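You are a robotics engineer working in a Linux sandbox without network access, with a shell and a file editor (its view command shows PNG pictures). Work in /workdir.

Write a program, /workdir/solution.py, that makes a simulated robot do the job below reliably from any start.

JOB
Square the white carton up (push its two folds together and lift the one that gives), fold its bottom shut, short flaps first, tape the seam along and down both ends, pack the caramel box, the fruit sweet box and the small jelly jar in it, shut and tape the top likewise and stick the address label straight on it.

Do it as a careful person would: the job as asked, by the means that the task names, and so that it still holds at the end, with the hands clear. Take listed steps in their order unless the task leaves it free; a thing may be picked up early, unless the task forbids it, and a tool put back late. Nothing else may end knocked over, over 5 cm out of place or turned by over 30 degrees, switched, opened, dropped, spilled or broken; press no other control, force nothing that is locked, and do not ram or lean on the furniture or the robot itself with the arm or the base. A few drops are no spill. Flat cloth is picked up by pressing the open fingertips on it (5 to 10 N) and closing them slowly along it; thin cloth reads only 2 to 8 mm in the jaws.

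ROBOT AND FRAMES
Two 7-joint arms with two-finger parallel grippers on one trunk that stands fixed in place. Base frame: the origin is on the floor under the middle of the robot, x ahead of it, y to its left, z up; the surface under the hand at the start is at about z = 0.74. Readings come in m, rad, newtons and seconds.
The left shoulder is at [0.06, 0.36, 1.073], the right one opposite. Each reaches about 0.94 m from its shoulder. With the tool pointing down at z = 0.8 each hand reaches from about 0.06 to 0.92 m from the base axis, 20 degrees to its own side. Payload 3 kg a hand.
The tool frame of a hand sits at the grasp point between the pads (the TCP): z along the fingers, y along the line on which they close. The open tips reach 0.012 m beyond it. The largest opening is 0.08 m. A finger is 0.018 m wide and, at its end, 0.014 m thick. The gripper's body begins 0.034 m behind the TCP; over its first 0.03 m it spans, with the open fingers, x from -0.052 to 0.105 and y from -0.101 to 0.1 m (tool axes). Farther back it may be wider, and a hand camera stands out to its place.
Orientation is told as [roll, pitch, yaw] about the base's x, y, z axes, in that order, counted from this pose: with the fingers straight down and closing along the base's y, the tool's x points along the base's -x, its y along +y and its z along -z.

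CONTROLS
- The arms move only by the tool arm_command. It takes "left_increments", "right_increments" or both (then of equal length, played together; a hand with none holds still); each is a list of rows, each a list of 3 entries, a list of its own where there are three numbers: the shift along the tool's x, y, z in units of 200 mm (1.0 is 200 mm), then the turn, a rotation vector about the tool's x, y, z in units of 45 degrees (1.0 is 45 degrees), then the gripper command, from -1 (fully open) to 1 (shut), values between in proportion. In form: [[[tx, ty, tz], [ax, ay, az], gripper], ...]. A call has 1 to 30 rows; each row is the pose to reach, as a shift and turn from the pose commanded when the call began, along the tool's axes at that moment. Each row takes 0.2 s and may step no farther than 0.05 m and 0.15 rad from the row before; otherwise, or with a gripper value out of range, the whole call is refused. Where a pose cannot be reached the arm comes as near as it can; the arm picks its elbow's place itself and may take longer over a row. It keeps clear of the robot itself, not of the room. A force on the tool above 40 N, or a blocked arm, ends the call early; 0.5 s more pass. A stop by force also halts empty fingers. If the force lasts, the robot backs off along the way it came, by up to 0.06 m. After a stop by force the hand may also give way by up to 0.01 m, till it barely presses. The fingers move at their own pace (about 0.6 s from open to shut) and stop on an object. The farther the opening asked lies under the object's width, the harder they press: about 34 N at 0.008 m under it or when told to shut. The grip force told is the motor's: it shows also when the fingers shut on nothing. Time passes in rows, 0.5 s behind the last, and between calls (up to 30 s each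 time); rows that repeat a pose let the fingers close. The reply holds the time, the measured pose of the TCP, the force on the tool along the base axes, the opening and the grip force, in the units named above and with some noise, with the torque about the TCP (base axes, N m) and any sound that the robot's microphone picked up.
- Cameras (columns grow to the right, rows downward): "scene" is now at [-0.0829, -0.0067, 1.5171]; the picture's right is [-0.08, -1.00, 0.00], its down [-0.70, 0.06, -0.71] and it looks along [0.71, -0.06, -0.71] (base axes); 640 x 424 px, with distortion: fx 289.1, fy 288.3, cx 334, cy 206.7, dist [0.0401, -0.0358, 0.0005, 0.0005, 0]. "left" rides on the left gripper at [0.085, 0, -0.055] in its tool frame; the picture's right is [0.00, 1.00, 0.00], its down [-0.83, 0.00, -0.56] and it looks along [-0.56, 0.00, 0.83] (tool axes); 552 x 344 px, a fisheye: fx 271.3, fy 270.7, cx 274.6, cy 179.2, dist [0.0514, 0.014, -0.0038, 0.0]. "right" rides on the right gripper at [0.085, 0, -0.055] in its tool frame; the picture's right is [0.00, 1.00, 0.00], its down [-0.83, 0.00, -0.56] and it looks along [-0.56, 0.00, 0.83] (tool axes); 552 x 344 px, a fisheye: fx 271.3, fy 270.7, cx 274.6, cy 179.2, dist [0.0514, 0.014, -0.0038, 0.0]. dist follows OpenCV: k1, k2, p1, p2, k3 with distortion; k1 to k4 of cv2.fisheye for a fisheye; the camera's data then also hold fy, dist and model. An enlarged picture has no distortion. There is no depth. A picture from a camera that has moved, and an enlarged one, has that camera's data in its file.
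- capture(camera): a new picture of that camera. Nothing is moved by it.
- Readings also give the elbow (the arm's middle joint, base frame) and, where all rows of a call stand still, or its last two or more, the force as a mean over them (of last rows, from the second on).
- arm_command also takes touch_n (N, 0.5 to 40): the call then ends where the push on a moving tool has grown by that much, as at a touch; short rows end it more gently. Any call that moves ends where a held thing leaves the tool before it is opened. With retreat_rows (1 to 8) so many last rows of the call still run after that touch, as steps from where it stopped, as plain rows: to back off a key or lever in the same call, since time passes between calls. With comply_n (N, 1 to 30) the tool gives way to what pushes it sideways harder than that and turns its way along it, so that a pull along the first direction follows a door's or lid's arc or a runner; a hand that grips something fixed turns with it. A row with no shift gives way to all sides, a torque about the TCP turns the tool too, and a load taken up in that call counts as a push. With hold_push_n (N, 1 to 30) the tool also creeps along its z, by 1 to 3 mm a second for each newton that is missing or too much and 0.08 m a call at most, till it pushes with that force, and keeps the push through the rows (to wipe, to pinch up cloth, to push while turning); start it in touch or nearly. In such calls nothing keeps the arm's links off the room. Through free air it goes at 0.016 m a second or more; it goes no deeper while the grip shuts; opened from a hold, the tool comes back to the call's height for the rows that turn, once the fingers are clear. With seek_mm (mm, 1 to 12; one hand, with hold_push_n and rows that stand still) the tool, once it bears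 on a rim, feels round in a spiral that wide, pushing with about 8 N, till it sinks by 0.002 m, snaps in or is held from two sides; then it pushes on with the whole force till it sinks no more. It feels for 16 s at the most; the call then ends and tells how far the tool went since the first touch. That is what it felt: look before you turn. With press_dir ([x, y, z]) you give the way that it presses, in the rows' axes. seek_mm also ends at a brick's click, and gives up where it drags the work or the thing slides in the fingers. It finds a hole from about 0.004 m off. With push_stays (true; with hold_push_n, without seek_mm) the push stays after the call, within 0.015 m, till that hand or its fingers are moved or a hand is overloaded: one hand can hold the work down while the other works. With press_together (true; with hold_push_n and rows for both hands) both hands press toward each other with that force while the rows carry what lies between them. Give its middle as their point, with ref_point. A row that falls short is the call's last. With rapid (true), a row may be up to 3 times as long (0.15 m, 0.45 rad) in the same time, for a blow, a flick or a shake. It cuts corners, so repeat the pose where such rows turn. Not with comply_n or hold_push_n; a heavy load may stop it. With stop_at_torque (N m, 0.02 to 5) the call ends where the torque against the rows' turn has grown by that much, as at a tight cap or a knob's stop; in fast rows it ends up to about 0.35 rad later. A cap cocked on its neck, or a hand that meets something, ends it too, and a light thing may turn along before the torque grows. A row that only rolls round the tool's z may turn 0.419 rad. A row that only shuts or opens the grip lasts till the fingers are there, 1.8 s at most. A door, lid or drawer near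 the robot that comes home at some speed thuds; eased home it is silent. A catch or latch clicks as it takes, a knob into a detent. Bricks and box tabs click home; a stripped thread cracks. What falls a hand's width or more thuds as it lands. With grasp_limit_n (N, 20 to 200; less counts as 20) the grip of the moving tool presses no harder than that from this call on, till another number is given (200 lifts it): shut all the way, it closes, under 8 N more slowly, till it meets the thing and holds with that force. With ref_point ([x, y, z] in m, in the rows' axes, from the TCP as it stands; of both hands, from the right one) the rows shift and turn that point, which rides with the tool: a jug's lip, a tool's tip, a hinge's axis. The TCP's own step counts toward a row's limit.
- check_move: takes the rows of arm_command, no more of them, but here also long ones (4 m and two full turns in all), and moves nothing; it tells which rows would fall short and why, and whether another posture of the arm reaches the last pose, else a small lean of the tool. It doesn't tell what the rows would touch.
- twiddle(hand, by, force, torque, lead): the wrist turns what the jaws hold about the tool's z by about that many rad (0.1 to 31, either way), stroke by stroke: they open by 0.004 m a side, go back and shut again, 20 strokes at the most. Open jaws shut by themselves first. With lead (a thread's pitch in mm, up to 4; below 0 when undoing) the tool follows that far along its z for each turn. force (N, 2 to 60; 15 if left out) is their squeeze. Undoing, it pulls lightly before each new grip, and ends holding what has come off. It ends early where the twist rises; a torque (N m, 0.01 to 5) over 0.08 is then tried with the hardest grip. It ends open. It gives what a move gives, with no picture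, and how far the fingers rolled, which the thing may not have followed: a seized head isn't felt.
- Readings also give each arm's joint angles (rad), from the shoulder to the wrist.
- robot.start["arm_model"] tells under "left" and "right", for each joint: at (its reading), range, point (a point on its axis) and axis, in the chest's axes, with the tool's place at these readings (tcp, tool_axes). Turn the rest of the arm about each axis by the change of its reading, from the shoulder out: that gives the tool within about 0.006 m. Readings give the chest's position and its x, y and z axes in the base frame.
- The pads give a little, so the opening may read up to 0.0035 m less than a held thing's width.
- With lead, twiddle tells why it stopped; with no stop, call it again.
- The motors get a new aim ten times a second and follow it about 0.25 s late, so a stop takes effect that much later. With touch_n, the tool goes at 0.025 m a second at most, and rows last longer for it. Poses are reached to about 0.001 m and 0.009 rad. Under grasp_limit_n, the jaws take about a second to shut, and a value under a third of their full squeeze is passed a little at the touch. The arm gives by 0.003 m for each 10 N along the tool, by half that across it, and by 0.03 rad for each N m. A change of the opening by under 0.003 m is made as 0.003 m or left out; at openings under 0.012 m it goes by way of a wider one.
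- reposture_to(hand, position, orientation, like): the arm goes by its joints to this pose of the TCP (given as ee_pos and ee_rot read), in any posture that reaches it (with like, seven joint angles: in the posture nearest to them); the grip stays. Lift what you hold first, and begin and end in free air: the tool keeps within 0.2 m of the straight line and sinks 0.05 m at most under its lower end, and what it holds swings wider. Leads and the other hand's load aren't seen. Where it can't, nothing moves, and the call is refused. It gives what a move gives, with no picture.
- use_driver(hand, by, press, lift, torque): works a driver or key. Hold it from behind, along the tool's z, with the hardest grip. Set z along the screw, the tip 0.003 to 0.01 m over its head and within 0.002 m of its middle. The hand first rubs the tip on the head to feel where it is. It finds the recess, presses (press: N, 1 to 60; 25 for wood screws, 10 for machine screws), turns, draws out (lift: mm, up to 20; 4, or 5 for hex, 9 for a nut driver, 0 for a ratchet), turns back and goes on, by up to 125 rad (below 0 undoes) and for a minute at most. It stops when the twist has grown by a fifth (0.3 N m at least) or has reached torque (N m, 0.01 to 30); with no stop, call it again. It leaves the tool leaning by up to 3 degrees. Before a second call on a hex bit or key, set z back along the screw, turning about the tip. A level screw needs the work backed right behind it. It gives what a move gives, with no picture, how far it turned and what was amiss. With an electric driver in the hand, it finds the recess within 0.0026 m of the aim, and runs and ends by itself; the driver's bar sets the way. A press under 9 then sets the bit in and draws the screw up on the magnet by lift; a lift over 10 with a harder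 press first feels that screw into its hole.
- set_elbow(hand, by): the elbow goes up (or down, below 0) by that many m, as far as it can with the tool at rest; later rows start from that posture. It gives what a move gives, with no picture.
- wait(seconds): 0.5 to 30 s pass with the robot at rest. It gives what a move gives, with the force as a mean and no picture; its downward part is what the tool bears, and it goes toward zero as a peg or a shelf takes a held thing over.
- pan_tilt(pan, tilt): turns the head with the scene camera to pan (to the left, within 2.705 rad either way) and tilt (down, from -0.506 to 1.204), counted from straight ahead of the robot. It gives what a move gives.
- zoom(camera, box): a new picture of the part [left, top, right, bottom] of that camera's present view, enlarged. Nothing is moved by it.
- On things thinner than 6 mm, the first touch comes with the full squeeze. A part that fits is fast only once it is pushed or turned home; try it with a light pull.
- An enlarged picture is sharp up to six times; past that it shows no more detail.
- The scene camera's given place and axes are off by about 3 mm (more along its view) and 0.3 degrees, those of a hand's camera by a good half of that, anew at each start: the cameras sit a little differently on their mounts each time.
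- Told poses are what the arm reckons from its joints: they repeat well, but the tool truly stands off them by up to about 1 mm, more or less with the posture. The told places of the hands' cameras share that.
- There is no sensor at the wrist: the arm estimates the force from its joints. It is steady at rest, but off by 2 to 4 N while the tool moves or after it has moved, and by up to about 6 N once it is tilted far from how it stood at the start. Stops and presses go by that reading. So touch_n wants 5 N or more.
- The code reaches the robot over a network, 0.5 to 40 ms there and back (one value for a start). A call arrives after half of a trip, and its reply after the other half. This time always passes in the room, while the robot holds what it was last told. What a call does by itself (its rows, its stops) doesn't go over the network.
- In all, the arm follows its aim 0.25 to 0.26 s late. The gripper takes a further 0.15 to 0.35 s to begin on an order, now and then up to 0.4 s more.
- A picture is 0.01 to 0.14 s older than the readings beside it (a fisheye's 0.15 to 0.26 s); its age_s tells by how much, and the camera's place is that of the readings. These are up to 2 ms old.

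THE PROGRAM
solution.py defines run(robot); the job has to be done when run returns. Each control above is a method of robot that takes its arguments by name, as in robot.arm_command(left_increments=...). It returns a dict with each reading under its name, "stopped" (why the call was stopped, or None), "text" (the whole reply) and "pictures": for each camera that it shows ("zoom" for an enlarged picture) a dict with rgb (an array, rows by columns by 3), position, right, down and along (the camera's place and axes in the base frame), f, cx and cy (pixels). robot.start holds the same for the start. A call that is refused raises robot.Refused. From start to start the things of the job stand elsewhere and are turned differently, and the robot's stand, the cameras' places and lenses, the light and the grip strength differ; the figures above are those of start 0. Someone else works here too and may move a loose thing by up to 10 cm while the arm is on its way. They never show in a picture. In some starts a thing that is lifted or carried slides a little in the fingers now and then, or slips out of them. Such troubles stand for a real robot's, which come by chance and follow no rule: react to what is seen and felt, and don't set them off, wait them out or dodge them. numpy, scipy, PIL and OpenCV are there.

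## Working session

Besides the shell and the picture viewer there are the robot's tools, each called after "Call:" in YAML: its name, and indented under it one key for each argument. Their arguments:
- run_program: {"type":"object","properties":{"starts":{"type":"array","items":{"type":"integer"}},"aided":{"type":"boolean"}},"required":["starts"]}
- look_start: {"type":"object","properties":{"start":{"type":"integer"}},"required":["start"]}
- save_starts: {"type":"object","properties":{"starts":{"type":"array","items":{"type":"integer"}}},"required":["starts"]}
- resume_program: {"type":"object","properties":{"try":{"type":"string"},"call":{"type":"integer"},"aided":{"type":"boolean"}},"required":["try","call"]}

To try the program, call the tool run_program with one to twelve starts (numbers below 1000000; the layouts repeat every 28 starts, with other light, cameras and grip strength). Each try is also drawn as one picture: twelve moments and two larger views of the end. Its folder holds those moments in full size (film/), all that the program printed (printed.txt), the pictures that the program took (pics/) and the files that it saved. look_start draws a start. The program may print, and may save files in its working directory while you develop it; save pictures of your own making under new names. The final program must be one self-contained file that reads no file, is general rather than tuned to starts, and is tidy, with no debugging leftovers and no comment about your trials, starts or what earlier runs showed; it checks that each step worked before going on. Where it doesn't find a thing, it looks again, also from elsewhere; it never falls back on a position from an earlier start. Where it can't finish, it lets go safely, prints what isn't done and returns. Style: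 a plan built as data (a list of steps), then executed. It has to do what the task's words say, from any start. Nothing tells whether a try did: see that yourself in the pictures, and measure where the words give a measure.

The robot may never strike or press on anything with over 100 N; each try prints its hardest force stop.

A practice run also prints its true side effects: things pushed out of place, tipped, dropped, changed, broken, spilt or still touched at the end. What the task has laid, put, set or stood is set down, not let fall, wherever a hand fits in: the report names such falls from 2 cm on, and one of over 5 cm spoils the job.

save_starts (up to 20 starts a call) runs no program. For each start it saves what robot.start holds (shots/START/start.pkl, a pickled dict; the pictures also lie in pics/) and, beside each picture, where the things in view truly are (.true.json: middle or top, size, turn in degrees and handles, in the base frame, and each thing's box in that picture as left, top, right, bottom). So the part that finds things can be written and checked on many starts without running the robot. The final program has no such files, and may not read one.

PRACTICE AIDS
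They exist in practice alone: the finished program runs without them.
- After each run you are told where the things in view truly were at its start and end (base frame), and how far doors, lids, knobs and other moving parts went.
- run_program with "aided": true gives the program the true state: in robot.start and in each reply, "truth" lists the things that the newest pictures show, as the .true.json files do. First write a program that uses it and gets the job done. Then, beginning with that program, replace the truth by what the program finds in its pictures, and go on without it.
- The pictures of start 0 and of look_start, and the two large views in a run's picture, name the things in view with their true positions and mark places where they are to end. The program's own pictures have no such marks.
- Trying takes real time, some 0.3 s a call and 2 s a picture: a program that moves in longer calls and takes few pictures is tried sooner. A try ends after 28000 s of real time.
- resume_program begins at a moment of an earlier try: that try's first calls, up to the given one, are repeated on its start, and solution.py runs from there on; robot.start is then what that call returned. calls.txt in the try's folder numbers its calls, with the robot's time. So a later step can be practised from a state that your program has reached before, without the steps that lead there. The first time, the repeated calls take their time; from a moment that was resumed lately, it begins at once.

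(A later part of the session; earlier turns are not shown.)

```bash
cd /workdir; cat src/f_job.py src/g_steps.py src/h_plan.py
```

```text
# ---------------------------------------------------------------- finding and handling things

BOTTOM_UP, UPRIGHT = 2 * HIGH + FLAP + CARD / 2, 2 * HIGH + CARD    # heights of the carton

# What can be carried: its width in the jaws, the grip that it bears, the turn after which it looks the same, balls that cover it.
Load = namedtuple('Load', 'width force period balls')
LOADS = {name: Load(width - 0.002, 20, 30 if name == JAR else 180,
                    [(x, 0, height / 2 + 0.008, width / 2 + 0.006) for x in np.linspace(-1, 1, 3) * (length - width) / 2])
         for name, (length, width, height) in GOODS.items()}
LOADS['tape gun'] = Load(0.022, 200, 360, GUN_BALLS)


def carried(balls, grip):
    return [(*grip.inverse().at(*ball[:3]), ball[3]) for ball in balls]


class Job:
    """What is known of the things on the table, and the ways of finding and handling them."""

    def __init__(self, robot):
        self.rig = Rig(robot)
        self.places = {}
        self.carton = None
        self.held = {}

    def note(self, name, place):
        self.places[name] = vec(*place)
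        self.rig.room[name] = placed(THINGS[name].blocks, laid(*place))

    def note_carton(self, place, height, short=0.0, long=0.0):
        self.carton = Carton(place, height, short, long)
        self.rig.room['carton'] = self.carton.blocks()

    def find(self, name, views, area, sure=0.45):
        """Looks for a thing within an area of these views; tells whether it is there."""
        thing = THINGS[name]
        others = [box for n in THINGS if n not in (name, 'table') for box in self.rig.room.get(n, [])]
        place, score, view = max(((*spot(view, thing.outline, area, thing.yaws, thing.cell, others), view) for view in views),
                                 key=lambda found: found[1])
        place, share = fit([view], lambda *at: thing.outline.moved(laid(*at)), place, vec(0.01, 0.01, 5))
        self.log('find', name, place, score, share)
        if score < sure or share < 0.4:
            return False
        self.note(name, place)
        return True

    def log(self, *words):
        pass

    def search(self, *names):
        """Looks for things all over the table: with the head first, then with the hands."""
        rig = self.rig
        rig.park(*HANDS)
        whole = rig.view('scene')
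        if 'table' not in self.places and not self.find('table', [whole], Box((0.88, 0, 0), np.eye(3), (0.2, 0.4, 0)), 0.3):
            raise Failed('the table is not to be seen')
        table = laid(*self.places['table'])
        for name in names:
            rig.room.pop(name, None)

        def vantages():
            yield [whole] + [rig.view('scene', [table.at(*p) for p in oblong(0.33, 0.45, 0, -0.07, y)]) for y in (0.25, -0.25)]
            for y in (0.45, 0.15, -0.15, -0.45):
                hand = HANDS[y < 0]
                self.aim(hand, table.at(-0.15, y, 0), 0.4)
                yield [rig.view(hand)]

        for views in vantages():
            names = [name for name in names if not self.find(name, views, Box(
                table.at(0.1 if name == 'leaflet' else -0.1, 0, 0), table.R, (0.16 if name == 'leaflet' else 0.28, 0.68, 0)))]
            if not names:
                return
        raise Failed('the %s is not to be seen' % names[0])

    def aim(self, hand, target, far):
        """Points a hand's camera down at the target."""
        outs = [turn(Z, -SIDE[hand] * a) @ X for a in (140, 110, 170, 80)]
        self.rig.approach(hand, [[Pose(target + out * (0.56 * far - 0.085) + Z * (0.83 * far - 0.055), axes(-Z, out), 0.08)]
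                                 for out in outs], dislike=0.15)

    def reach_for(self, hand, name, paths, dislike=0.0):
        """Takes the hand to a thing and looks at it from there, till it lies as expected; gives the path that was chosen."""
        for _ in range(4):
            expected = self.places[name]
            index = self.rig.approach(hand, paths(laid(*expected)), [name], dislike)
            if not self.find(name, [self.rig.view(hand)], Box((*expected[:2], 0), np.eye(3), (0.13, 0.13, 0))):
                self.search(name)
                continue
            swing = wrap(self.places[name][2] - expected[2], 180) * (name != JAR)
            self.note(name, (*self.places[name][:2], expected[2] + swing))
            if norm(self.places[name][:2] - expected[:2]) < 0.025 and abs(swing) < 8:
                return index, paths(laid(*self.places[name]))[index]
        raise Failed('the %s does not stay where it is' % name)

    def sight(self, hands=HANDS):
        """Measures where the standing carton is."""
        rig = self.rig
        for _ in range(3):
            carton, views = self.carton, []
            for hand in hands:
                self.aim(hand, carton.at(0, 0, -0.03), 0.4)
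            views = [rig.view(hand) for hand in hands]
            values, share = fit(views, carton.panels, [*carton.place, 0, 0, 0, 0, 0], vec(0.02, 0.02, 8, 4, 4, 4, 4, 4), 0.024)
            self.log('sight', values, share)
            if share > 0.6:
                self.note_carton(values[:3], carton.height, carton.short, carton.long)
                return values[3:]
            rig.park(*HANDS)
            self.note_carton(hunt(rig.view('scene'), carton.panels, carton.place), carton.height, carton.short, carton.long)
        raise Failed('the carton does not stand as it should')

    def lower(self, hand, goal, beyond=0.0, force=8):
        """Lowers the hand to the goal or till it touches; tells how far above the goal it ended."""
        rig = self.rig
        if rig.pose(hand).p[2] < goal.p[2] + 0.012 or not rig.move(hand, goal + Z * 0.01, step=0.005, touch_n=12):
            rig.move(hand, goal - Z * beyond, step=0.002, touch_n=force)
        return rig.pose(hand).p[2] - goal.p[2]

    def rise(self, hand, by):
        self.rig.move(hand, self.rig.pose(hand) + Z * by)

    def slide(self, hand, name, goal, point, force):
        """Presses the fingertips on this point of a thing and slides it over the table to the goal."""
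        def paths(pose):
            touches = [tip_at(vec(*point), leaning(out, lean, -out), -Z, 0.06)
                       for lean in (0, 25) for a in range(0, 360, 45) for out in [turn(Z, a) @ X]]
            return [[pose @ t + Z * 0.16, pose @ t + Z * 0.003, laid(*goal) @ t + Z * 0.003, laid(*goal) @ t + Z * 0.16] for t in touches]

        rig = self.rig
        for _ in range(4):
            _, (over, start, end, away) = self.reach_for(hand, name, paths, 0.02)
            if norm(end.p - start.p) < 0.012 and abs(wrap(self.places[name][2] - goal[2])) < 6:
                return
            rig.move(hand, start + Z * 0.015)
            self.lower(hand, start, 0.012, 6)
            rig.press(hand, [rig.pose(hand)] * 4, -Z, force)
            rig.press(hand, between([rig.pose(hand), end + Z * (rig.pose(hand).p - end.p)[2]], 0.006, 0.03), -Z, force)
            self.note(name, goal)
            rig.move(hand, away)
        raise Failed('the %s does not slide along' % name)

    def take(self, hand, name, grips, dislike=0.0):
        """Picks a thing up with one of these grips."""
        rig, (width, force, period, balls) = self.rig, LOADS[name]
        choices = [(grip, grip.turned(turn(Z, spin), 0)) for grip in grips for spin in range(0, 360, period)]
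        for _ in range(4):
            index, (over, grip) = self.reach_for(hand, name, lambda pose: [[above(pose @ g), pose @ g] for _, g in choices], dislike)
            rig.move(hand, over, between([over, grip], 0.011)[4])
            if self.lower(hand, grip) < 0.004:
                rig.jaws(hand, 0, grasp_limit_n=force)
                if abs(rig.width(hand) - width) < 0.007:
                    rig.move(hand, grip.jaws(0) + Z * 0.01, over.jaws(0), step=0.01)
                    if abs(rig.width(hand) - width) < 0.007:
                        del rig.room[name]
                        self.held[hand] = name, choices[index][0]
                        rig.load[hand] = carried(balls, choices[index][0])
                        return
            rig.jaws(hand, grip.opening)
            rig.move(hand, over)
        raise Failed('the %s cannot be gripped' % name)

    def let_go(self, hand, opening):
        self.rig.jaws(hand, opening)
        self.rig.load[hand] = []
        del self.held[hand]

    def put(self, hand, places):
        """Sets what the hand holds down at one of these places on the table."""
        name, grip = self.held[hand]
        paths = [[above(goal), goal + Z * 0.012] for place in places for goal in [laid(*place) @ grip.jaws(0)]]
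        index = self.rig.approach(hand, paths, dislike=0.02)
        over, near = paths[index]
        self.rig.move(hand, near, step=0.01)
        self.lower(hand, near - Z * 0.012, 0.001)
        self.let_go(hand, grip.opening)
        self.note(name, places[index])
        self.rig.move(hand, over.jaws(grip.opening))


def above(grip):
    """Where a hand waits before it goes to this grip."""
    return grip + unit(Z - grip.R[:, 2]) * 0.1


# ---------------------------------------------------------------- the steps

def footprint(pose, x, y):
    """Points just over the table that fill these ranges."""
    return plane(placed([block(x, y, (0.01, 0.01))], pose)[0], 0.02).reshape(-1, 3)


def survey(job):
    job.search(*list(THINGS)[1:])
    job.gun_home = job.places['tape gun']


def gun_berth(job, ignore=()):
    """The nearest place to the gun's own at which the hand has room round its handle."""
    rig, home = job.rig, job.gun_home
    ignore = ['table', 'tape gun', *ignore]
    balls = np.vstack([[(*GUN_GRIP.at(*ball[:3]), ball[3] + 0.014) for ball in HAND_BALLS], GUN_BALLS])
    for shift in sorted(product(steps(-0.1, 0.1, 0.01), steps(-0.1, 0.1, 0.01), [0]), key=norm):
        pose = laid(*(home + shift))
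        if (rig.gaps(balls[:, :3] @ pose.R.T + pose.p, ignore) > balls[:, 3]).all():
            if rig.ways('right', [[above(pose @ GUN_GRIP), pose @ GUN_GRIP]], ['arm', *ignore]):
                return home + shift
    raise Failed('there is no room to grip the tape gun')


def bench_cost(job, place):
    """How awkward all the work is with the carton at this place."""
    rig, cost = job.rig, 0
    for height, stage in product((BOTTOM_UP, UPRIGHT), range(5)):
        carton = Carton(place, height, 90 * (stage > 0), 90 * (stage > 1))
        rig.room['carton'] = carton.blocks()
        rig.load['right'] = carried(GUN_BALLS, GUN_GRIP) if stage in (2, 3) else []
        legs = [path for path, _ in tape_legs(carton, GUN_GRIP)]
        if stage == 4 and height == UPRIGHT:
            break
        paths = [short_flap_paths(carton), long_flap_paths(carton), {'left': [straddle_path(carton)], 'right': [sum(legs[:4], [])]},
                 {'left': steady_paths(carton), 'right': [sum(legs, [])]}, flip_paths(carton)][stage]
        pair = next(rig.pairs(paths, ['carton']), None)
        cost += sum(way.cost for way in pair) if pair else np.inf
        if np.isinf(cost):
            job.log('bench', place, height, stage)
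            break
    rig.load['right'] = []
    del rig.room['carton']
    return cost


def plan_places(job):
    """Chooses where the carton is opened and where it stands for the rest of the work."""
    rig, table, lying = job.rig, laid(*job.places['table']), job.places['flat carton']
    room, along = dict(rig.room), heading(table.R[:, 0]) - 90
    try:
        for name in (*GOODS, 'flat carton'):
            del rig.room[name]
        rig.room['tape gun'] = room['tape gun'] + placed(THINGS['tape gun'].blocks, laid(*gun_berth(job)))
        benches = [vec(*table.at(depth - 0.373, y, 0)[:2], yaw)
                   for depth, y, yaw in product((0.1, 0.125, 0.15), steps(-0.3, 0.4, 0.04), (-38, -45, -52, -59, -66))]
        benches = sorted((b for b in benches if rig.gaps(footprint(laid(*b), (-0.13, 0.13), (-0.09, 0.09)), ['table']).min() > 0.04),
                         key=lambda b: norm((b - (0.57, 0.06, -53)) / (0.04, 0.08, 9)))
        rated = islice(((cost, b) for b in benches[:60] for cost in [bench_cost(job, b)] if np.isfinite(cost)), 3)
        cost, job.bench = min(rated, key=lambda found: found[0], default=(None, None))
        if job.bench is None:
            raise Failed('there is no place where both arms can work on the carton')
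        rig.room['tape gun'] = room['tape gun']

        def gap(place, x, y):
            return rig.gaps(footprint(laid(*place), x, (-y, y)), ['table']).min()

        least = min(0.012, gap(lying, FOLDS, 0.14)) - 0.004
        flats = [vec(*table.at(depth - 0.373, y, 0)[:2], along + yaw)
                 for depth, y, yaw in product(steps(0.11, 0.23, 0.02), steps(-0.1, 0.36, 0.015), (-8, 0, 8, 16))]
        for job.flat in sorted(flats, key=lambda place: norm((place - lying) / (1, 1, 150))):
            flat = laid(*job.flat)
            if (gap(job.flat, (-0.26, 0.41), 0.11) > 0.005
                    and all(gap(lying + (job.flat - lying) * k, FOLDS, 0.14) > least for k in steps(0.1, 1, 0.1))
                    and next(rig.pairs(opening_paths(flat)), None) and stand_up_ways(rig, flat, 90, job.bench)):
                job.log('places', job.bench, cost, job.flat, lying)
                return
        raise Failed('there is no room to open the carton')
    finally:
        rig.room = room


def stand_up_ways(rig, flat, angle, bench):
    """The hands that can stand the carton up, best first, each with its paths."""
    found = []
    for hand in HANDS:
        paths = [stand_up_path(flat, angle, bench, hand, slant) for slant in (0, 15, -15)]
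        found += [(way.cost, hand, paths) for way in rig.ways(hand, paths, ['arm', 'carton'], 0.1)[:1]]
    return sorted(found)


def clear_goods(job):
    """Sets aside the goods that lie in the way, or so far off or so near another that they could not be packed from there."""
    rig, table, lying = job.rig, laid(*job.places['table']), job.places['flat carton']
    needed = np.vstack([footprint(laid(*job.flat), (-0.26, 0), (-0.11, 0.11)), footprint(laid(*job.bench), (-0.26, 0.2), (-0.14, 0.14)),
                        *(footprint(laid(*(lying + (job.flat - lying) * k)), FOLDS, (-0.14, 0.14)) for k in (0, 0.5, 1))])

    def suits(name, place, margin):
        length, width, _ = GOODS[name] / 2
        own = footprint(laid(*place), (-length, length), (-width, width))
        return (norm(own[:, None] - needed).min() > margin and rig.gaps(own, ['table', name]).min() > 0.025 + margin
                and norm(place[:2] - (SHOULDER * FLIP['left'])[:2]) < 0.77 - margin)

    for name in (JAR, CARAMEL, FRUIT):
        if not suits(name, job.places[name], 0.015):
            slants = product((0, 22, -22, 45), (0,) if name == JAR else (0, 12, -12))
            grips = [goods_grip(name, pitch, roll, offset, play)
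                     for play in (0.02, 0.01) for pitch, roll in sorted(slants, key=lambda s: abs(s[0]) + 4 * abs(s[1]))
                     for offset in ((0,) if name == JAR else (0, 0.025, -0.025))]
            spots = [vec(*table.at(x, y, 0)[:2], heading(table.R[:, 0]) + yaw)
                     for x, y, yaw in product(steps(-0.3, 0.1, 0.025), steps(0.1, 0.64, 0.025), (0, 45, -45))]
            spots = list(islice((s for s in sorted(spots, key=lambda s: norm((s - job.places[name])[:2])) if suits(name, s, 0.03)), 12))
            job.log('spots', name, len(spots), spots[:1])
            if not spots:
                raise Failed('there is no room to set the %s aside' % name)
            job.take('left', name, grips, 0.03)
            job.put('left', [spot + (0, 0, flip) for spot in spots for flip in (0, 180)])


def slide_carton(job):
    job.slide('left', 'flat carton', job.flat, (0.085, 0, 0.012), 7)


def open_carton(job):
    """Pushes the folds together, lifts the right one, and bends the carton past square so that it stays square."""
    rig = job.rig
    rig.approach_both(opening_paths(laid(*job.places['flat carton'])), ['flat carton'])
    outline = THINGS['flat carton'].outline
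    place, share = fit([rig.view(hand) for hand in HANDS], lambda *at: outline.moved(laid(*at)), job.places['flat carton'],
                       vec(0.01, 0.01, 5), 0.016)
    job.log('find', 'flat carton', place, 0, share)
    flat = laid(*place)
    u = flat.R[:, 0]
    rig.move_both({hand: paths[0][1] + Z * 0.005 for hand, paths in opening_paths(flat).items()}, 0.01)
    job.lower('left', backstop(flat, 8), 0.004, 6)
    rig.move('right', lifted_fold(flat, 2.4) + u * 0.012, step=0.004)
    rig.move('right', lifted_fold(flat, 2.4) - u * 0.025, step=0.003, touch_n=8)
    flat = flat + u * ((rig.pose('left').p - flat.p) @ u + 0.131)

    def arc(first, last, size=1.6):
        return [lifted_fold(flat, angle) for angle in steps(first, last, size)]

    def log(a):
        job.log('arc', a, (rig.pose('right').p - lifted_fold(flat, a).p) @ flat.R)

    log(2.4)
    for _ in range(3):
        rig.press('right', [rig.pose('right')] * 3, -u, 17)
        log(2.4)
    for a, b in ((2.4, 4), (4, 7), (7, 18)):
        sunk = u * ((rig.pose('right').p - lifted_fold(flat, a).p) @ u)
        rig.press('right', [lifted_fold(flat, a) + sunk for a in np.geomspace(a, b, 9)], -u, 17)
        log(b)
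    rig.play({'right': arc(19, 45)})
    log(45)
    rig.move('left', rig.pose('left').turned(turn(flat.R[:, 1], -17), rig.pose('left').at(TIP_HALF, 0, TIP)) + Z * 0.001)
    rig.play({'right': arc(46, 75)})
    log(75)
    rig.press('right', arc(75, 84, 0.6), -Z, 8)
    log(84)
    rig.move('left', rig.pose('left') - u * 0.02 + Z * 0.03, rig.pose('left') - u * 0.05 + Z * 0.1, rig.pose('left') - u * 0.2 + Z * 0.15)
    log(84)
    sunk = Z * (rig.pose('right').p - lifted_fold(flat, 84).p)[2]
    rig.press('right', [pose + sunk for pose in arc(84, 114)], -Z, 8)
    log(114)
    sunk = Z * (rig.pose('right').p - lifted_fold(flat, 114).p)[2]
    rig.play({'right': [pose + sunk for pose in arc(115, 134, 1)]}, touch_n=12)
    log(134)
    rig.play({'right': [pose + sunk + Z * 0.00025 * i for i, pose in enumerate(arc(134, 88, 1.2))]})
    log(88)
    job.rise('right', 0.03)
    job.places['tube'] = vec(*place_of(flat), 92)
    del rig.room['flat carton']


def sight_tube(job):
    """Measures where the opened carton lies and how far it is open."""
    rig, guess = job.rig, job.places['tube']
    rig.room['carton'] = placed([block((-0.135, 0.13 + 2 * WIDE * max(0, cos(guess[3]))), (-0.14, 0.14), (0, 0.18))], laid(*guess[:3]))
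    for hand in HANDS:
        job.aim(hand, laid(*guess[:3]).at(0, 0, 0.12), 0.4)
    values, share = fit([rig.view(hand) for hand in HANDS], lying_tube, guess, vec(0.02, 0.02, 8, 10), 0.03)
    job.log('tube', values, share)
    job.places['tube'] = values
    return laid(*values[:3]), values[3]


def square_carton(job):
    rig = job.rig
    for _ in range(4):
        flat, angle = sight_tube(job)
        if angle > 87:
            return
        rig.park('left')
        turns = (0, -30, 30, -60)
        toward = turns[rig.approach('right', [[on_tube(flat, angle, t) + Z * 0.03, *(on_tube(flat, a, t) for a in steps(angle, 134, 10))]
                                              for t in turns], ['carton'], 0.1)]
        job.lower('right', on_tube(flat, angle, toward), 0.002, 5)
        job.log('on')
        sunk = Z * (rig.pose('right').p - on_tube(flat, angle, toward).p)[2]
        rig.press('right', [rig.pose('right')] * 3 + [on_tube(flat, a, toward) + sunk for a in steps(angle, 114, 2)], -Z, 6)
        job.log('114')
        rig.play({'right': [on_tube(flat, a, toward) for a in steps(116, 134, 1)]}, touch_n=12)
        job.log('134')
        rig.play({'right': [on_tube(flat, a, toward) + Z * 0.0002 * (134 - a) for a in steps(134, 80, 1.2)]})
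        job.rise('right', 0.03)
        job.places['tube'][3] = 92
    raise Failed('the carton does not stay square')


def stand_carton_up(job):
    rig = job.rig
    flat, angle = laid(*job.places['tube'][:3]), job.places['tube'][3]
    ways = stand_up_ways(rig, flat, angle, job.bench)
    if not ways:
        raise Failed('no arm can stand the carton up')
    _, hand, paths = ways[0]
    rig.park(other(hand))
    _, pinch, *carry, down = paths[rig.approach(hand, paths, ['carton'], 0.1)]
    rig.move(hand, pinch, step=0.01)
    rig.jaws(hand, 0, grasp_limit_n=20)
    job.log('pinch', hand, rig.width(hand))
    rig.move(hand, *carry, step=0.012)
    job.log('carried', rig.width(hand))
    job.lower(hand, down, 0.006, 5)
    job.log('down')
    rig.jaws(hand, 0.03)
    job.rise(hand, 0.06)
    job.note_carton(job.bench, BOTTOM_UP)


def fold_short_flaps(job):
    rig = job.rig
    job.sight()
    carton = job.carton
    paths = rig.approach_both(short_flap_paths(carton), ['carton'])
    if not rig.play({hand: between(path[:-4], 0.006) for hand, path in paths.items()}, touch_n=18):
        rig.play({hand: between(path[-5:], 0.001) for hand, path in paths.items()}, touch_n=8)
    job.log('folded')
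    rig.robot.wait(seconds=15)
    rig.retrace(paths, 29)
    rig.move_both({hand: rig.pose(hand) + carton.u * SIDE[hand] * 0.07 + Z * 0.02 for hand in HANDS})
    job.note_carton(carton.place, carton.height, 92)


def fold_long_flaps(job):
    rig = job.rig
    job.sight()
    carton = job.carton
    paths = rig.approach_both(long_flap_paths(carton), ['carton'])
    rig.play({hand: between(path, 0.006) for hand, path in paths.items()}, touch_n=18)
    job.log('folded')
    rig.retrace(paths, 14)
    rig.move_both({hand: rig.pose(hand) - carton.w * SIDE[hand] * 0.03 + Z * 0.04 for hand in HANDS})
    job.note_carton(carton.place, carton.height, 92, 50)


def take_gun(job):
    berth = gun_berth(job)
    job.log('berth', berth - job.places['tape gun'])
    job.rig.park('left')
    if norm((berth - job.places['tape gun'])[:2]) > 0.012:
        job.slide('right', 'tape gun', berth, (0.037, 0.008, 0.054), 10)
    job.take('right', 'tape gun', [GUN_GRIP])


def hold_down(job, path, force):
    rig = job.rig
    rig.move('left', path[-1] + Z * 0.004, step=0.004, touch_n=force)
    rig.press('left', [rig.pose('left')] * 5, -Z, force, push_stays=True)


def tape_seam(job):
    rig = job.rig
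    job.sight(['left'])
    carton, grip = job.carton, job.held['right'][1]
    legs = [path for path, _ in tape_legs(carton, grip)]
    rig.park('left')
    rig.approach('right', [sum(legs, [])], ['carton'])
    rig.approach('left', [straddle_path(carton)], ['carton'])
    hold_down(job, straddle_path(carton), 18)
    job.note_carton(carton.place, carton.height, 92, 90)
    weight = rig.force('right')
    job.log('held', job.gunlog())
    for leg in range(len(legs)):
        path, way = tape_legs(carton, grip)[leg]
        if way is None:
            rig.move('right', *path, step=0.004)
        else:
            rig.press('right', [rig.pose('right')] * 4, way, max(1, 7 - weight @ way))
            sunk = way * ((rig.pose('right').p - path[0].p) @ way)
            job.log('sunk', sunk @ way, job.gunlog())
            rig.press('right', between([rig.pose('right'), *(pose + sunk for pose in path)], 0.005), way, max(1, 7 - weight @ way))
        job.log('leg', leg, job.gunlog())
        if leg == 3:
            grip = grip + grip.R @ (rig.pose('right').R.T @ Z * (rig.pose('right').p - path[-1].p)[2])
            job.rise('left', 0.05)
            ahead = follow('right', between([rig.pose('right'), *sum(legs[4:], [])]), rig.joints('right')[None])[0][0]
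            middles, radii = rig.balls('right', ahead[::4])
            paths = steady_paths(carton)
            for way in rig.ways('left', paths, ['carton']):
                mine, sizes = rig.balls('left', way.track[-1:], way.opening)
                if (norm(middles[:, :, None] - mine[0]) - radii[:, None] - sizes).min() > 0.008 and rig.travel('left', way.track[0]):
                    break
            else:
                raise Failed('the left hand finds no hold')
            hold_down(job, paths[way.index], 20)
            job.log('steady', way.index)
    job.rise('left', 0.05)


def put_gun(job):
    job.rig.park('left')
    job.put('right', [job.places['tape gun']])


def check_tape(job):
    rig, carton = job.rig, job.carton
    for hand in HANDS:
        out = SIDE[hand] * carton.u
        target = carton.at(SIDE[hand] * LONG, 0, 0)
        rig.approach(hand, [[Pose(target + o * 0.12 + Z * 0.12, leaning(o, 12, o), 0.08)] for a in (0, 25, -25, 45, -45) for o in [turn(Z, a) @ out]],
                     dislike=0.1)
        rig.view(hand)


def flip_carton(job):
    rig = job.rig
    job.sight()
    carton = job.carton
    paths = rig.approach_both(flip_paths(carton), ['carton'])
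    rig.move_both({hand: paths[hand][1] + carton.u * SIDE[hand] * 0.006 for hand in HANDS}, 0.006)
    rig.move_both({hand: paths[hand][1] for hand in HANDS}, 0.001, touch_n=8)
    rig.play({hand: [rig.pose(hand)] * 10 for hand in HANDS}, hold_push_n=14, press_together=True)
    rig.play({hand: rig.fitted(hand, paths[hand][1:-1], carton.u) for hand in HANDS}, hold_push_n=14, press_together=True)
    job.log('down')
    rig.move_both({hand: paths[hand][-1] for hand in HANDS}, 0.002)
    job.log('free')
    job.note_carton(carton.place, UPRIGHT)


def pack(job, name):
    rig = job.rig
    job.take('left', name, [BERTHS[name].grip])
    job.sight(['right'])
    path = packing_path(job.carton, name, job.held['left'][1])
    rig.park('right')
    rig.approach('left', [path], ['carton', 'table'])
    rig.view('left')
    rig.move('left', *path[:-1], step=0.005, touch_n=8)
    job.log('lowered', job.lower('left', path[-1], 0.002))
    job.let_go('left', GOODS[name][1] + 0.012)
    now = rig.pose('left')
    rig.move('left', now - now.R[:, 2] * 0.01 + Z * 0.01, step=0.003)
    rig.move('left', now + Z * 0.04, now + Z * 0.24, step=0.01)
    rig.view('left')
    job.log('out', [(1000 * laid(*job.carton.place).inverse().at(*t['centre'])).round(0) for n, t in rig.robot.now.items() if 'box' in n or 'jar' in n])


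def take_label(job):
    rig = job.rig
    _, (over, before, pinch, lifted, away) = job.reach_for('right', 'label', lambda label: [pinch_path(label, side) for side in (1, -1)])
    rig.move('right', over, before)
    rig.move('right', pinch, lifted, step=0.004, touch_n=8)
    rig.jaws('right', 0, grasp_limit_n=200)
    job.log('pinched', rig.width('right'), job.labellog())
    rig.move('right', away.jaws(0), step=0.005)
    job.log('drawn', rig.width('right'), job.labellog())
    rig.load['right'] = [(x, 0, z, 0.03) for x in (-0.015, 0.015) for z in (0.035, 0.08)]


def stick_label(job):
    rig = job.rig
    job.sight(['left'])
    rig.park('left')
    goals = [job.carton.pose @ Pose((0, -0.043, 0), turn(Z, yaw)) for yaw in (0, 180)]
    paths = [label_path(goal, side) for goal in goals for side in (1, -1)]
    index = rig.approach('right', paths, ['carton'])
    over, *lay, away = paths[index]
    job.log('over', index, job.labellog())
    rig.view('scene')
    rig.view('scene', [rig.pose('right').at(0, 0, 0.05) + vec(*p) for p in oblong(0.1, 0.1, 0)])
    rig.view('right')
    rig.move('right', over, *lay, step=0.004)
    job.log('laid')
    rig.jaws('right', 0.012)
    rig.move('right', away.jaws(0.012), step=0.003)
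    rig.load['right'] = []


def press_label(job):
    rig, carton = job.rig, job.carton
    paths = [[tip_at(carton.at(along, -0.043, height), axes(-Z, s * carton.u), -Z, 0.03) for along in (-0.038, 0, 0.038) for height in (0.015, 0)]
             for s in (1, -1)]
    path = paths[rig.approach('right', [[path[0] + Z * 0.1, *path] for path in paths], ['carton'])]
    for over, touch in zip(path[::2], path[1::2]):
        rig.move('right', over)
        job.log('pressed', job.lower('right', touch, 0.004))
        rig.move('right', over)
    job.rise('right', 0.1)
    job.sight()
    t = rig.robot.now['address label']
    job.log('label', carton.pose.inverse().at(*t['centre']), wrap(t['yaw'] - carton.place[2], 90), t)


# ---------------------------------------------------------------- the plan

PLAN = [
    ('look the table over', survey),
    ('choose where to work', plan_places),
    ('set the goods aside', clear_goods),
    ('slide the flat carton clear', slide_carton),
    ('open the carton', open_carton),
    ('square the carton', square_carton),
    ('stand the carton bottom up', stand_carton_up),
    ('fold the short bottom flaps', fold_short_flaps),
    ('fold the long bottom flaps', fold_long_flaps),
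    ('take the tape gun', take_gun),
    ('tape the bottom', tape_seam),
    ('put the tape gun down', put_gun),
    ('check', check_tape),
    ('turn the carton upright', flip_carton),
    ('pack the caramel box', pack, CARAMEL),
    ('pack the fruit sweet box', pack, FRUIT),
    ('pack the jelly jar', pack, JAR),
    ('fold the short top flaps', fold_short_flaps),
    ('fold the long top flaps', fold_long_flaps),
    ('take the tape gun again', take_gun),
    ('tape the top', tape_seam),
    ('put the tape gun back', put_gun),
    ('check again', check_tape),
    ('take the label', take_label),
    ('stick the label on', stick_label),
    ('press the label down', press_label),
]


def run(robot):
    job = Job(robot)
    for done, (what, step, *arguments) in enumerate(PLAN):
        try:
            step(job, *arguments)
        except (Failed, robot.Refused) as why:
            print('Could not %s: %s.' % (what, why))
            print('Not done: %s.' % '; '.join(entry[0] for entry in PLAN[done:]))
            return
```

```bash
cd /workdir; cat dev/mk.sh dev/dbg.py dev/ed.py dev/st.py dev/mont.py dev/v.sh; ls runs/051_start0; cat runs/051_start0/printed.txt | cut -c1-220 | head -80
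```

```text
#!/bin/bash
# mk.sh LAST [run-prefix step [extra file]] : dev build; resumes before that step of that run
cd /workdir; { cat src/[a-y]*.py dev/dbg.py; echo "_LAST = ${1:-99}"; } > solution.py
if [ -n "$2" ] && [ "$2" != - ]; then python3 - $2 $3 <<'P'
import sys,glob,pickle,base64,zlib
d=glob.glob('runs/%s*'%sys.argv[1])[0]; b=open('%s/state%s.pkl'%(d,sys.argv[2]),'rb').read(); st=pickle.loads(b)
open('solution.py','a').write('_STATE = %r\n'%base64.b64encode(zlib.compress(b)).decode())
print('resume',d[5:],st['n'],'t',st['t'],[l for l in open(d+'/calls.txt').read().split('\n') if l.startswith('%d '%st['n'])])
P
else echo "_STATE = None" >> solution.py; fi
[ -n "$4" ] && cat $4 >> solution.py; python3 -m py_compile solution.py
# ---- dev helpers
import time as _time, os as _os, pickle as _pk, base64 as _b64, traceback as _tb, zlib as _zl
np.set_printoptions(suppress=True, linewidth=250, precision=4)
def truth(rep): return {t['name']: t for t in rep.get('truth', [])}
def ang(T):
    return ' '.join('%s=%.0f' % (''.join(w[0] for w in t['name'].split()[2:4]), t['now']) for t in sorted(T.values(), key=lambda t: t['name'].split()[::-1]) if 'now' in t and 'flap' in t['name'] and abs(t['now']) > 1.5 and abs(t['now'] - 90.3) > 0.6)
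def ctrue(T):
    th = 90.0
    for n, f in (('left wall', 0), ('right wall', 0), ('back wall', 1)):
        if 'white carton ' + n in T: th = T['white carton ' + n]['now']; th = 180 - th if f else th
    e = vec(cos(th), 0, sin(th)); nr = vec(sin(th), 0, -cos(th))
    mid = {'front': -e * 0.085 - Z * 0.00175, 'back': e * 0.085 + Z * 0.00175, 'right': X * 0.12 + nr * 0.00175, 'left': -X * 0.12 - nr * 0.00175}
    M, P = [], []
    for n, t in T.items():
        wd = n.split()
        if n == 'white carton': M.append(mid['front']); P.append(t['centre'])
        elif wd[-1] == 'wall':
            M.append(mid[wd[2]]); P.append(t['centre'])
            M.append({'right': X * 0.12 - e * 0.085, 'back': X * 0.12 + e * 0.085, 'left': -X * 0.12 + e * 0.085}[wd[2]]); P.append(t['pivot'])
        elif wd[-1] == 'flap':
            M.append(mid[wd[2]] + Y * (0.0495 if wd[2] in ('left', 'right') else 0.053) * (1 if wd[3] == 'top' else -1)); P.append(t['pivot'])
    if len(M) < 4: return None
    M, P = np.array(M), np.array(P)
    R = Rotation.align_vectors(P - P.mean(0), M - M.mean(0))[0].as_matrix()
    return P.mean(0) - R @ M.mean(0), R, th
_NAMES = {'tape gun': 'red tape gun', 'label': 'address label', 'jelly jar': 'small jelly jar'}
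def true_place(T, n):
    if n in ('flat carton', 'tube'):
        c = ctrue(T)
        return None if c is None else vec(*(c[0] - c[1] @ vec(cos(c[2]), 0, sin(c[2])) * 0.085)[:2], heading(c[1][:, 0]))
    if n == 'sight':
        c = ctrue(T); return None if c is None else vec(*c[0][:2], heading(c[1][:, 0]))
    t = T.get(_NAMES.get(n, n))
    return None if t is None or n == 'leaflet' else vec(*t['centre'][:2], t['yaw'] + (90 if n == 'label' else 0))
def perr(x, t, n=''):
    return '' if t is None else 'ERR %.0f,%.0f/%.1f' % (*(1000 * (x[:2] - t[:2])), 0 if 'jar' in n else wrap(x[2] - t[2], 180))
class Spy:
    def __init__(s, r, n=0): s.r = r; s.start = r.start; s.Refused = r.Refused; s.T = truth(r.start); s.now = dict(s.T); s.n = n; s.pics = []; s.last = r.start; s.tag = ''
    def __getattr__(s, n):
        def f(**kw):
            try: rep = getattr(s.r, n)(**kw)
            except s.r.Refused as e: print('  REFUSED', n, str(e)[:200]); raise
            s.n += 1
            if truth(rep): s.now = truth(rep)
            s.T.update(s.now)
            if 'time' in rep and 'left_joint angles' in rep: s.last = rep
            if n in ('capture', 'zoom'):
                p = dict(list(rep['pictures'].values())[0]); p['rgb'] = cv2.imencode('.jpg', np.asarray(p['rgb'])[..., ::-1], [1, 97, 7, 0x111111])[1]
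                s.pics.append(dict(pic=p, cam=kw['camera'], n=s.n, tag=s.tag, T=dict(s.T), q=[s.last[h + '_joint angles'] for h in HANDS], op=[s.last[h + '_grip_width'] for h in HANDS], rep={k: v for k, v in s.last.items() if 'ee_' in k}))
            if rep.get('stopped') and 'as much as was asked' not in rep['stopped']: print('  STOP #%d' % s.n, rep['stopped'][:160])
            if rep.get('sound'): print('  SOUND #%d' % s.n, rep['sound'])
            if n == 'reposture_to':
                d = np.abs(np.array(rep[kw['hand'] + '_joint angles']) - kw['like']).max()
                if d > 0.25: print('  reposture off by %.2f' % d)
            return rep
        return f
def _freeze(o):
    if isinstance(o, (Box, Pose, Carton)): return ('@', type(o).__name__, _freeze({k: v for k, v in o.__dict__.items() if k != 'at'}))
    if isinstance(o, dict): return {k: _freeze(v) for k, v in o.items()}
    if isinstance(o, (list, tuple)): return type(o)(_freeze(v) for v in o)
    return o
def _thaw(o):
    if isinstance(o, tuple) and len(o) == 3 and isinstance(o[0], str) and o[0] == '@':
        x = object.__new__(globals()[o[1]]); x.__dict__.update(_thaw(o[2]))
        if o[1] == 'Carton': x = Carton(x.place, BOTTOM_UP if x.pose.p[2] > 0.9 else UPRIGHT, x.short, x.long)
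        return x
    if isinstance(o, dict): return {k: _thaw(v) for k, v in o.items()}
    if isinstance(o, (list, tuple)): return type(o)(_thaw(v) for v in o)
    return o
def _log(job, tag, *a):
    rig = job.rig; spy = rig.robot; T = spy.now
    if tag == 'find': print('  find %s %s %.2f %.2f' % (a[0], np.round(a[1], 3), a[2], a[3]), perr(a[1], true_place(spy.T, a[0]), a[0])); return
    if tag == 'bench': return
    c = ctrue(T); C = job.carton.pose.R if job.carton else np.eye(3)
    out = [' #%d' % spy.n, tag, *[np.round(x, 4) if isinstance(x, (float, np.ndarray)) else x for x in a]]
    if tag in ('sight', 'tube'): out = out[:2] + [a[0][:2].round(3), a[0][2:].round(1), '%.2f' % a[1], perr(a[0], true_place(T, tag))]
    else: out += ['F', (rig.force('left') @ C).round(0), (rig.force('right') @ C).round(0)]
    if c is not None: out += [ang(T), 'th=%.1f c=%s yaw=%.1f tilt=%.1f' % (c[2], c[0].round(3), heading(c[1][:, 0]), np.degrees(np.arccos(min(1, np.abs(c[1][2]).max()))))]
    print(' '.join(' '.join(map(str, out)).split()))
Job.log = _log
def _gunlog(job):
    rig = job.rig; g = rig.pose('right') @ GUN_GRIP.inverse(); T = rig.robot.now
    out = 'rol %s w=%.1f' % ((1000 * (job.carton.pose.inverse().at(*g.at(*GUN_ROLLER)))).round(0), 1000 * rig.width('right'))
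    if 'red tape gun' in T: out += ' off %s' % (1000 * (g.inverse().at(*T['red tape gun']['centre']) - Z * 0.029)).round(0)
    return out
Job.gunlog = _gunlog
def _labellog(job):
    t = job.rig.robot.now.get('address label')
    return '' if t is None else '%s yaw %.0f tilt %s' % ((1000 * job.rig.pose('right').inverse().at(*t['centre'])).round(0), wrap(t['yaw'] - heading(job.rig.pose('right').R[:, 0]), 180), t.get('tilt'))
Job.labellog = _labellog
def run(robot):
    state = _thaw(_pk.loads(_zl.decompress(_b64.b64decode(_STATE)))) if _STATE else None
    spy = Spy(robot, state['n'] if state else 0); job = Job(spy); first = 0
    if state:
        job.__dict__.update(state['job']); job.rig.__dict__.update(state['rig']); first = [p[0] for p in PLAN].index(state['next']) if state['next'] else state['i']
    t0 = _time.time()
    try:
        for i in range(first, min(len(PLAN), _LAST + 1)):
            what, step, *args = PLAN[i]; spy.tag = what
            print('== %d %s #%d t=%.0f real %.0f' % (i, what, spy.n, job.rig.reading['time'], _time.time() - t0))
            (globals().get('attempt') or (lambda job, step, args: step(job, *args)))(job, step, args)
            st = dict(n=spy.n, t=spy.last['time'], i=i + 1, next=PLAN[i + 1][0] if i + 1 < len(PLAN) else None, job={k: v for k, v in job.__dict__.items() if k != 'rig'}, rig={k: job.rig.__dict__[k] for k in ('room', 'load', 'opening')})
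            _pk.dump(_freeze(st), open('state%d.pkl' % (i + 1), 'wb'))
        if 'extra' in globals(): extra(job)
        print('END #%d real %.0f' % (spy.n, _time.time() - t0))
    except Failed as e: print('FAILED #%d' % spy.n, e, [f.name for f in _tb.extract_tb(e.__traceback__)][2:])
    except Exception: print(_tb.format_exc()[-900:])
    _pk.dump(spy.pics, open('pics.pkl', 'wb'))
def sub(f,*pairs):
    f='/workdir/'+f; s=open(f).read()
    for a,b in zip(pairs[::2],pairs[1::2]):
        assert a in s,(f,a)
        s=s.replace(a,b)
    open(f,'w').write(s)
def cut(f,a,b,new):
    f='/workdir/'+f; s=open(f).read(); i=s.index(a); j=s.index(b,i+1) if b else len(s)
    open(f,'w').write(s[:i]+new+s[j:])
exec(open('/workdir/dev/fake.py').read())
exec(open('/workdir/dev/dbg.py').read())
Job.log = lambda *a: None
def state(run, step):
    st = _thaw(pickle.load(open(glob.glob('/workdir/runs/%s*/state%d.pkl' % (run, step))[0], 'rb')))
    job = Job(Fake()); job.__dict__.update(st['job']); job.rig.__dict__.update(st['rig']); return job
def pics(run):
    out = pickle.load(open(glob.glob('/workdir/runs/%s*/pics.pkl' % run)[0], 'rb'))
    for p in out:
        d = dict(p['pic']); d['rgb'] = cv2.imdecode(d['rgb'], 1)[..., ::-1]; p['view'] = View(d, *robot_balls(*p['q'], p['op']))
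    return out
L = pickle.load(open('/workdir/dev/layouts.pkl', 'rb'))
def mkjob(s):
    job = Job(Fake())
    for n, p in L[s].items(): job.note({'gun': 'tape gun'}.get(n, n), p)
    job.gun_home = job.places['tape gun']; return job
import sys,cv2,numpy as np
def mont(files,out,cols=3,scale=1.0,crop=None):
    ims=[]
    for f in files:
        im=cv2.imread(f)
        if crop: im=im[crop[1]:crop[3],crop[0]:crop[2]]
        im=cv2.resize(im,None,fx=scale,fy=scale,interpolation=cv2.INTER_AREA if scale<1 else cv2.INTER_CUBIC)
        cv2.putText(im,'/'.join(f.split('/')[-3:])[-30:].replace('/pics/',' '),(3,12),0,0.4,(0,255,255),1)
        ims.append(im)
    h=max(i.shape[0] for i in ims); w=max(i.shape[1] for i in ims)
    rows=(len(ims)+cols-1)//cols
    M=np.zeros((rows*h,cols*w,3),np.uint8)
    for k,im in enumerate(ims): M[k//cols*h:k//cols*h+im.shape[0],k%cols*w:k%cols*w+im.shape[1]]=im
    cv2.imwrite(out,M)
if __name__=='__main__':
    mont(sys.argv[4:],sys.argv[1],int(sys.argv[2]),float(sys.argv[3]))
#!/bin/bash
# montage of the last run's pictures + last film frame
cd /workdir; r=${3:-$(ls -d runs/* | tail -1)}; python3 dev/mont.py view/m.png ${1:-4} ${2:-0.65} $(ls $r/pics/*.png 2>/dev/null | grep -v '/000_') $(ls $r/film/*.png | tail -1)
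calls.txt
film
film.png
pics
pics.pkl
printed.txt
solution.py
state15.pkl
state16.pkl
state17.pkl
state18.pkl
state19.pkl
state20.pkl
state21.pkl
state22.pkl
state23.pkl
state24.pkl
state25.pkl
state26.pkl
== 14 pack the caramel box #279 t=553 real 0
  find caramel box [ 0.584  0.479 -0.189] 0.94 1.00 ERR -2,-2/-0.2
#295 sight [0.589 0.054] [-54.3 1.3 0.8 0.7 0.8 0. ] 0.93 ERR 1,1/-0.4 th=88.8 c=[0.588 0.053 0.795] yaw=-53.8 tilt=0.0
#305 lowered -0.0015 F [-1. -2. -2.] [2. 2. 1.] th=88.8 c=[0.59 0.055 0.795] yaw=-53.6 tilt=0.0
#309 out [array([26., 38., 23.]), array([-325., 411., 15.]), array([-194., 381., 29.])] F [-0. -1. -1.] [2. 2. 0.] th=88.8 c=[0.59 0.055 0.795] yaw=-53.6 tilt=0.0
== 15 pack the fruit sweet box #309 t=608 real 57
  find fruit sweet box [ 0.734  0.556 45.477] 0.99 1.00 ERR 1,-2/-0.5
#321 sight [0.591 0.056] [-54.3 1.4 0.6 0.6 0.4 -0.4] 0.94 ERR 1,1/-0.7 th=88.8 c=[0.59 0.055 0.795] yaw=-53.6 tilt=0.0
#330 lowered -0.002 F [ 0. -2. -3.] [ 1. 2. -0.] th=88.8 c=[0.592 0.053 0.795] yaw=-53.7 tilt=0.0
#334 out [array([29., 36., 23.]), array([-30., -28., 22.]), array([-194., 378., 29.])] F [ 0. -2. -2.] [ 1. 2. -1.] th=88.8 c=[0.592 0.053 0.795] yaw=-53.7 tilt=0.0
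== 16 pack the jelly jar #334 t=656 real 111
  find jelly jar [ 0.783  0.434 -0.   ] 1.00 1.00 ERR -2,-0/0.0
  find jelly jar [0.762 0.374 0.   ] 1.00 1.00 ERR -3,1/0.0
  find jelly jar [ 0.762  0.374 -0.   ] 1.00 1.00 ERR -3,1/0.0
#354 sight [0.592 0.059] [-54.7 1.7 0.9 -0.2 0. -0.6] 0.93 ERR -0,6/-1.0 th=88.8 c=[0.592 0.053 0.795] yaw=-53.7 tilt=0.0
#362 lowered -0.002 F [-0. -2. -2.] [-0. 2. -1.] th=88.8 c=[0.592 0.053 0.795] yaw=-53.7 tilt=0.0
#366 out [array([31., 36., 23.]), array([-34., -28., 22.]), array([ 16., -46., 34.])] F [ 0. -1. -0.] [ 1. 2. -0.] th=88.8 c=[0.594 0.055 0.795] yaw=-53.7 tilt=0.0
== 17 fold the short top flaps #366 t=714 real 171
#372 sight [0.594 0.056] [-53.8 0.2 -1.3 1.5 0.9 0.5] 0.91 ERR -0,1/-0.1 th=88.8 c=[0.594 0.055 0.795] yaw=-53.7 tilt=0.0
#381 folded F [ 2. -0. 3.] [-4. 2. -1.] lt=138 rt=165 th=88.8 c=[0.589 0.062 0.795] yaw=-53.9 tilt=0.0
== 18 fold the long top flaps #384 t=766 real 225
#389 sight [0.589 0.059] [-54.4 1.4 -1.3 -0.5 2.1 0.5] 0.88 ERR -1,-2/-0.4 lt=85 rt=98 th=88.8 c=[0.589 0.061 0.795] yaw=-54.0 tilt=0.0
#397 folded F [1. 2. 5.] [ 0. -3. 7.] bt=87 ft=88 lt=90 rt=98 th=89.5 c=[0.589 0.06 0.795] yaw=-54.1 tilt=0.0
== 19 take the tape gun again #399 t=792 real 250
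#399 berth [-0.0036 -0.001 0.7946] F [ 0. -3. -4.] [ 1. 1. -0.] bt=43 ft=43 lt=87 rt=98 th=89.5 c=[0.589 0.06 0.795] yaw=-54.1 tilt=0.0
  find tape gun [ 0.696 -0.304  3.398] 0.87 0.95 ERR 2,2/0.4
== 20 tape the top #411 t=815 real 268
#413 sight [0.588 0.058] [-54.4 0.1 0. 0.5 -5.7 -6.1] 0.90 ERR -1,-2/-0.3 bt=43 ft=43 lt=87 rt=98 th=89.5 c=[0.589 0.06 0.795] yaw=-54.1 tilt=0.0
  REFUSED reposture_to it found no way there; nothing moved
#422 held rol [164. 1. -56.] w=22.1 off [-1. -1. 0.] F [ 1. -0. 12.] [ 1. 1. -6.] bt=88 ft=88 lt=90 rt=98 th=89.5 c=[0.589 0.06 0.795] yaw=-54.1 tilt=0.0
#423 leg 0 rol [136. -1. -55.] w=22.1 off [-1. -1. 0.] F [ 0. -0. 18.] [ 3. 0. -4.] rt=98 th=89.5 c=[0.589 0.06 0.795] yaw=-54.1 tilt=0.0
#424 sunk -0.0005 rol [136. -1. -57.] w=22.1 off [-1. -1. -0.] F [ 0. -0. 18.] [ 8. 2. -4.] rt=98 th=89.5 c=[0.589 0.06 0.795] yaw=-54.1 tilt=0.0
#425 leg 1 rol [132. -0. -7.] w=22.3 off [-0. 0. 1.] F [ 0. -0. 18.] [ 9. 1. -5.] rt=98 th=89.5 c=[0.589 0.06 0.795] yaw=-54.1 tilt=0.0
#426 leg 2 rol [115. 0. 13.] w=22.1 off [-0. -1. 0.] F [ 0. -0. 18.] [ 2. 4. -5.] rt=98 th=89.5 c=[0.589 0.06 0.795] yaw=-54.1 tilt=0.0
#427 sunk 0.0015 rol [114. 0. 11.] w=22.1 off [-0. -1. -1.] F [ 0. -0. 18.] [ 1. 2. -3.] rt=98 th=89.5 c=[0.589 0.06 0.795] yaw=-54.1 tilt=0.0
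#428 leg 3 rol [39. -0. 11.] w=22.1 off [-0. -2. 0.] F [ 0. -0. 19.] [ 4. 1. -2.] rt=98 th=89.5 c=[0.589 0.06 0.795] yaw=-54.1 tilt=0.0
#434 steady 3 F [ 1. -2. 20.] [ 1. 1. -3.] rt=98 th=89.5 c=[0.589 0.06 0.795] yaw=-54.1 tilt=0.0
#435 sunk 0.0002 rol [39. -0. 11.] w=22.1 off [ 0. -2. 0.] F [ 1. -2. 19.] [ 1. 1. -3.] rt=98 th=89.5 c=[0.589 0.06 0.795] yaw=-54.1 tilt=0.0
#439 leg 4 rol [-109. -0. 4.] w=23.0 off [-2. 2. -0.] F [ 1. -3. 21.] [ 4. 1. -2.] rt=98 th=89.4 c=[0.589 0.06 0.795] yaw=-54.1 tilt=0.0
#440 leg 5 rol [-138. -1. -7.] w=22.1 off [-1. -1. -1.] F [ 1. -3. 19.] [ 1. 1. -4.] rt=98 th=89.4 c=[0.589 0.06 0.795] yaw=-54.1 tilt=0.0
#441 sunk 0.0047 rol [-135. -2. -7.] w=22.1 off [-0. -1. -0.] F [ 1. -3. 19.] [-3. 2. -5.] rt=98 th=89.4 c=[0.589 0.06 0.795] yaw=-54.1 tilt=0.0
#442 leg 6 rol [-127. 1. -55.] w=22.8 off [-0. -3. 0.] F [ 1. -3. 19.] [-4. 1. -4.] rt=98 th=89.4 c=[0.589 0.06 0.795] yaw=-54.1 tilt=0.0
#443 sunk 0.011 rol [-125. 1. -56.] w=23.3 off [ 1. -4. 0.] F [ 1. -3. 19.] [-5. 3. -4.] rt=98 th=89.4 c=[0.589 0.06 0.795] yaw=-54.1 tilt=0.0
#444 leg 7 rol [-129. 1. -47.] w=23.5 off [ 0. -5. 0.] F [ 1. -3. 19.] [-3. 3. -1.] rt=98 th=89.4 c=[0.589 0.06 0.795] yaw=-54.1 tilt=0.0
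#445 leg 8 rol [-162. -0. -56.] w=22.1 off [-0. -1. -1.] F [ 1. -3. 19.] [ 2. 2. -6.] rt=98 th=89.4 c=[0.589 0.06 0.795] yaw=-54.1 tilt=0.0
== 21 put the tape gun back #446 t=903 real 407
== 22 check again #459 t=928 real 433
== 23 take the label #467 t=939 real 443
  find label [ 0.706 -0.484 -7.071] 0.99 0.88 ERR 0,1/-0.1
#477 pinched 0.0005 [-2. 21. 46.] yaw 0 tilt 0 F [-1. -1. -0.] [-4. -2. 4.] rt=98 th=89.4 c=[0.589 0.06 0.795] yaw=-54.1 tilt=0.0
#478 drawn 0.0002 [-2. -9. 51.] yaw 0 tilt 47 F [-1. -0. -0.] [ 1. 3. -2.] rt=98 th=89.4 c=[0.589 0.06 0.795] yaw=-54.1 tilt=0.0
== 24 stick the label on #478 t=961 real 462
#480 sight [0.588 0.059] [-54.5 0.1 0. 0.8 3.8 4.7] 0.84 ERR -2,-1/-0.3 rt=98 th=89.4 c=[0.589 0.06 0.795] yaw=-54.2 tilt=0.0
#486 over 2 [ -2. -10. 53.] yaw -1 tilt 49 F [ 0. -1. 0.] [ 2. 2. -0.] rt=98 th=89.4 c=[0.589 0.06 0.795] yaw=-54.2 tilt=0.0
#490 laid F [-0. -0. 0.] [1. 1. 4.] rt=98 th=89.4 c=[0.59 0.06 0.795] yaw=-54.0 tilt=0.0
== 25 press the label down #492 t=985 real 502
#497 pressed 0.0012 F [-0. 0. 0.] [1. 1. 1.] rt=98 th=89.4 c=[0.59 0.06 0.795] yaw=-54.0 tilt=0.0
#501 pressed 0.0012 F [-1. 0. 0.] [0. 1. 0.] rt=98 th=89.4 c=[0.59 0.06 0.795] yaw=-54.0 tilt=0.0
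#505 pressed 0.0011 F [ 0. -0. 0.] [-0. 2. -0.] rt=98 th=89.4 c=[0.59 0.06 0.795] yaw=-54.0 tilt=0.0
#513 sight [0.589 0.059] [-54. 0.4 -1.8 -1.6 -7.6 -6.5] 0.81 ERR -1,-0/0.0 rt=98 th=89.4 c=[0.59 0.06 0.795] yaw=-54.0 tilt=0.0
#513 label [-0.0116 -0.0403 0.0005] -0.5173 {'name': 'address label', 'centre': [0.548, 0.045, 0.85], 'size': [0.076, 0.114, 0.0], 'yaw': 35.0, 'tilt': 0, 'foot_top_z': [0.849, 0.85]} F [-0. -0. -1.] [ 1. 2. -0.] rt=98 t
END #513 real 526
```

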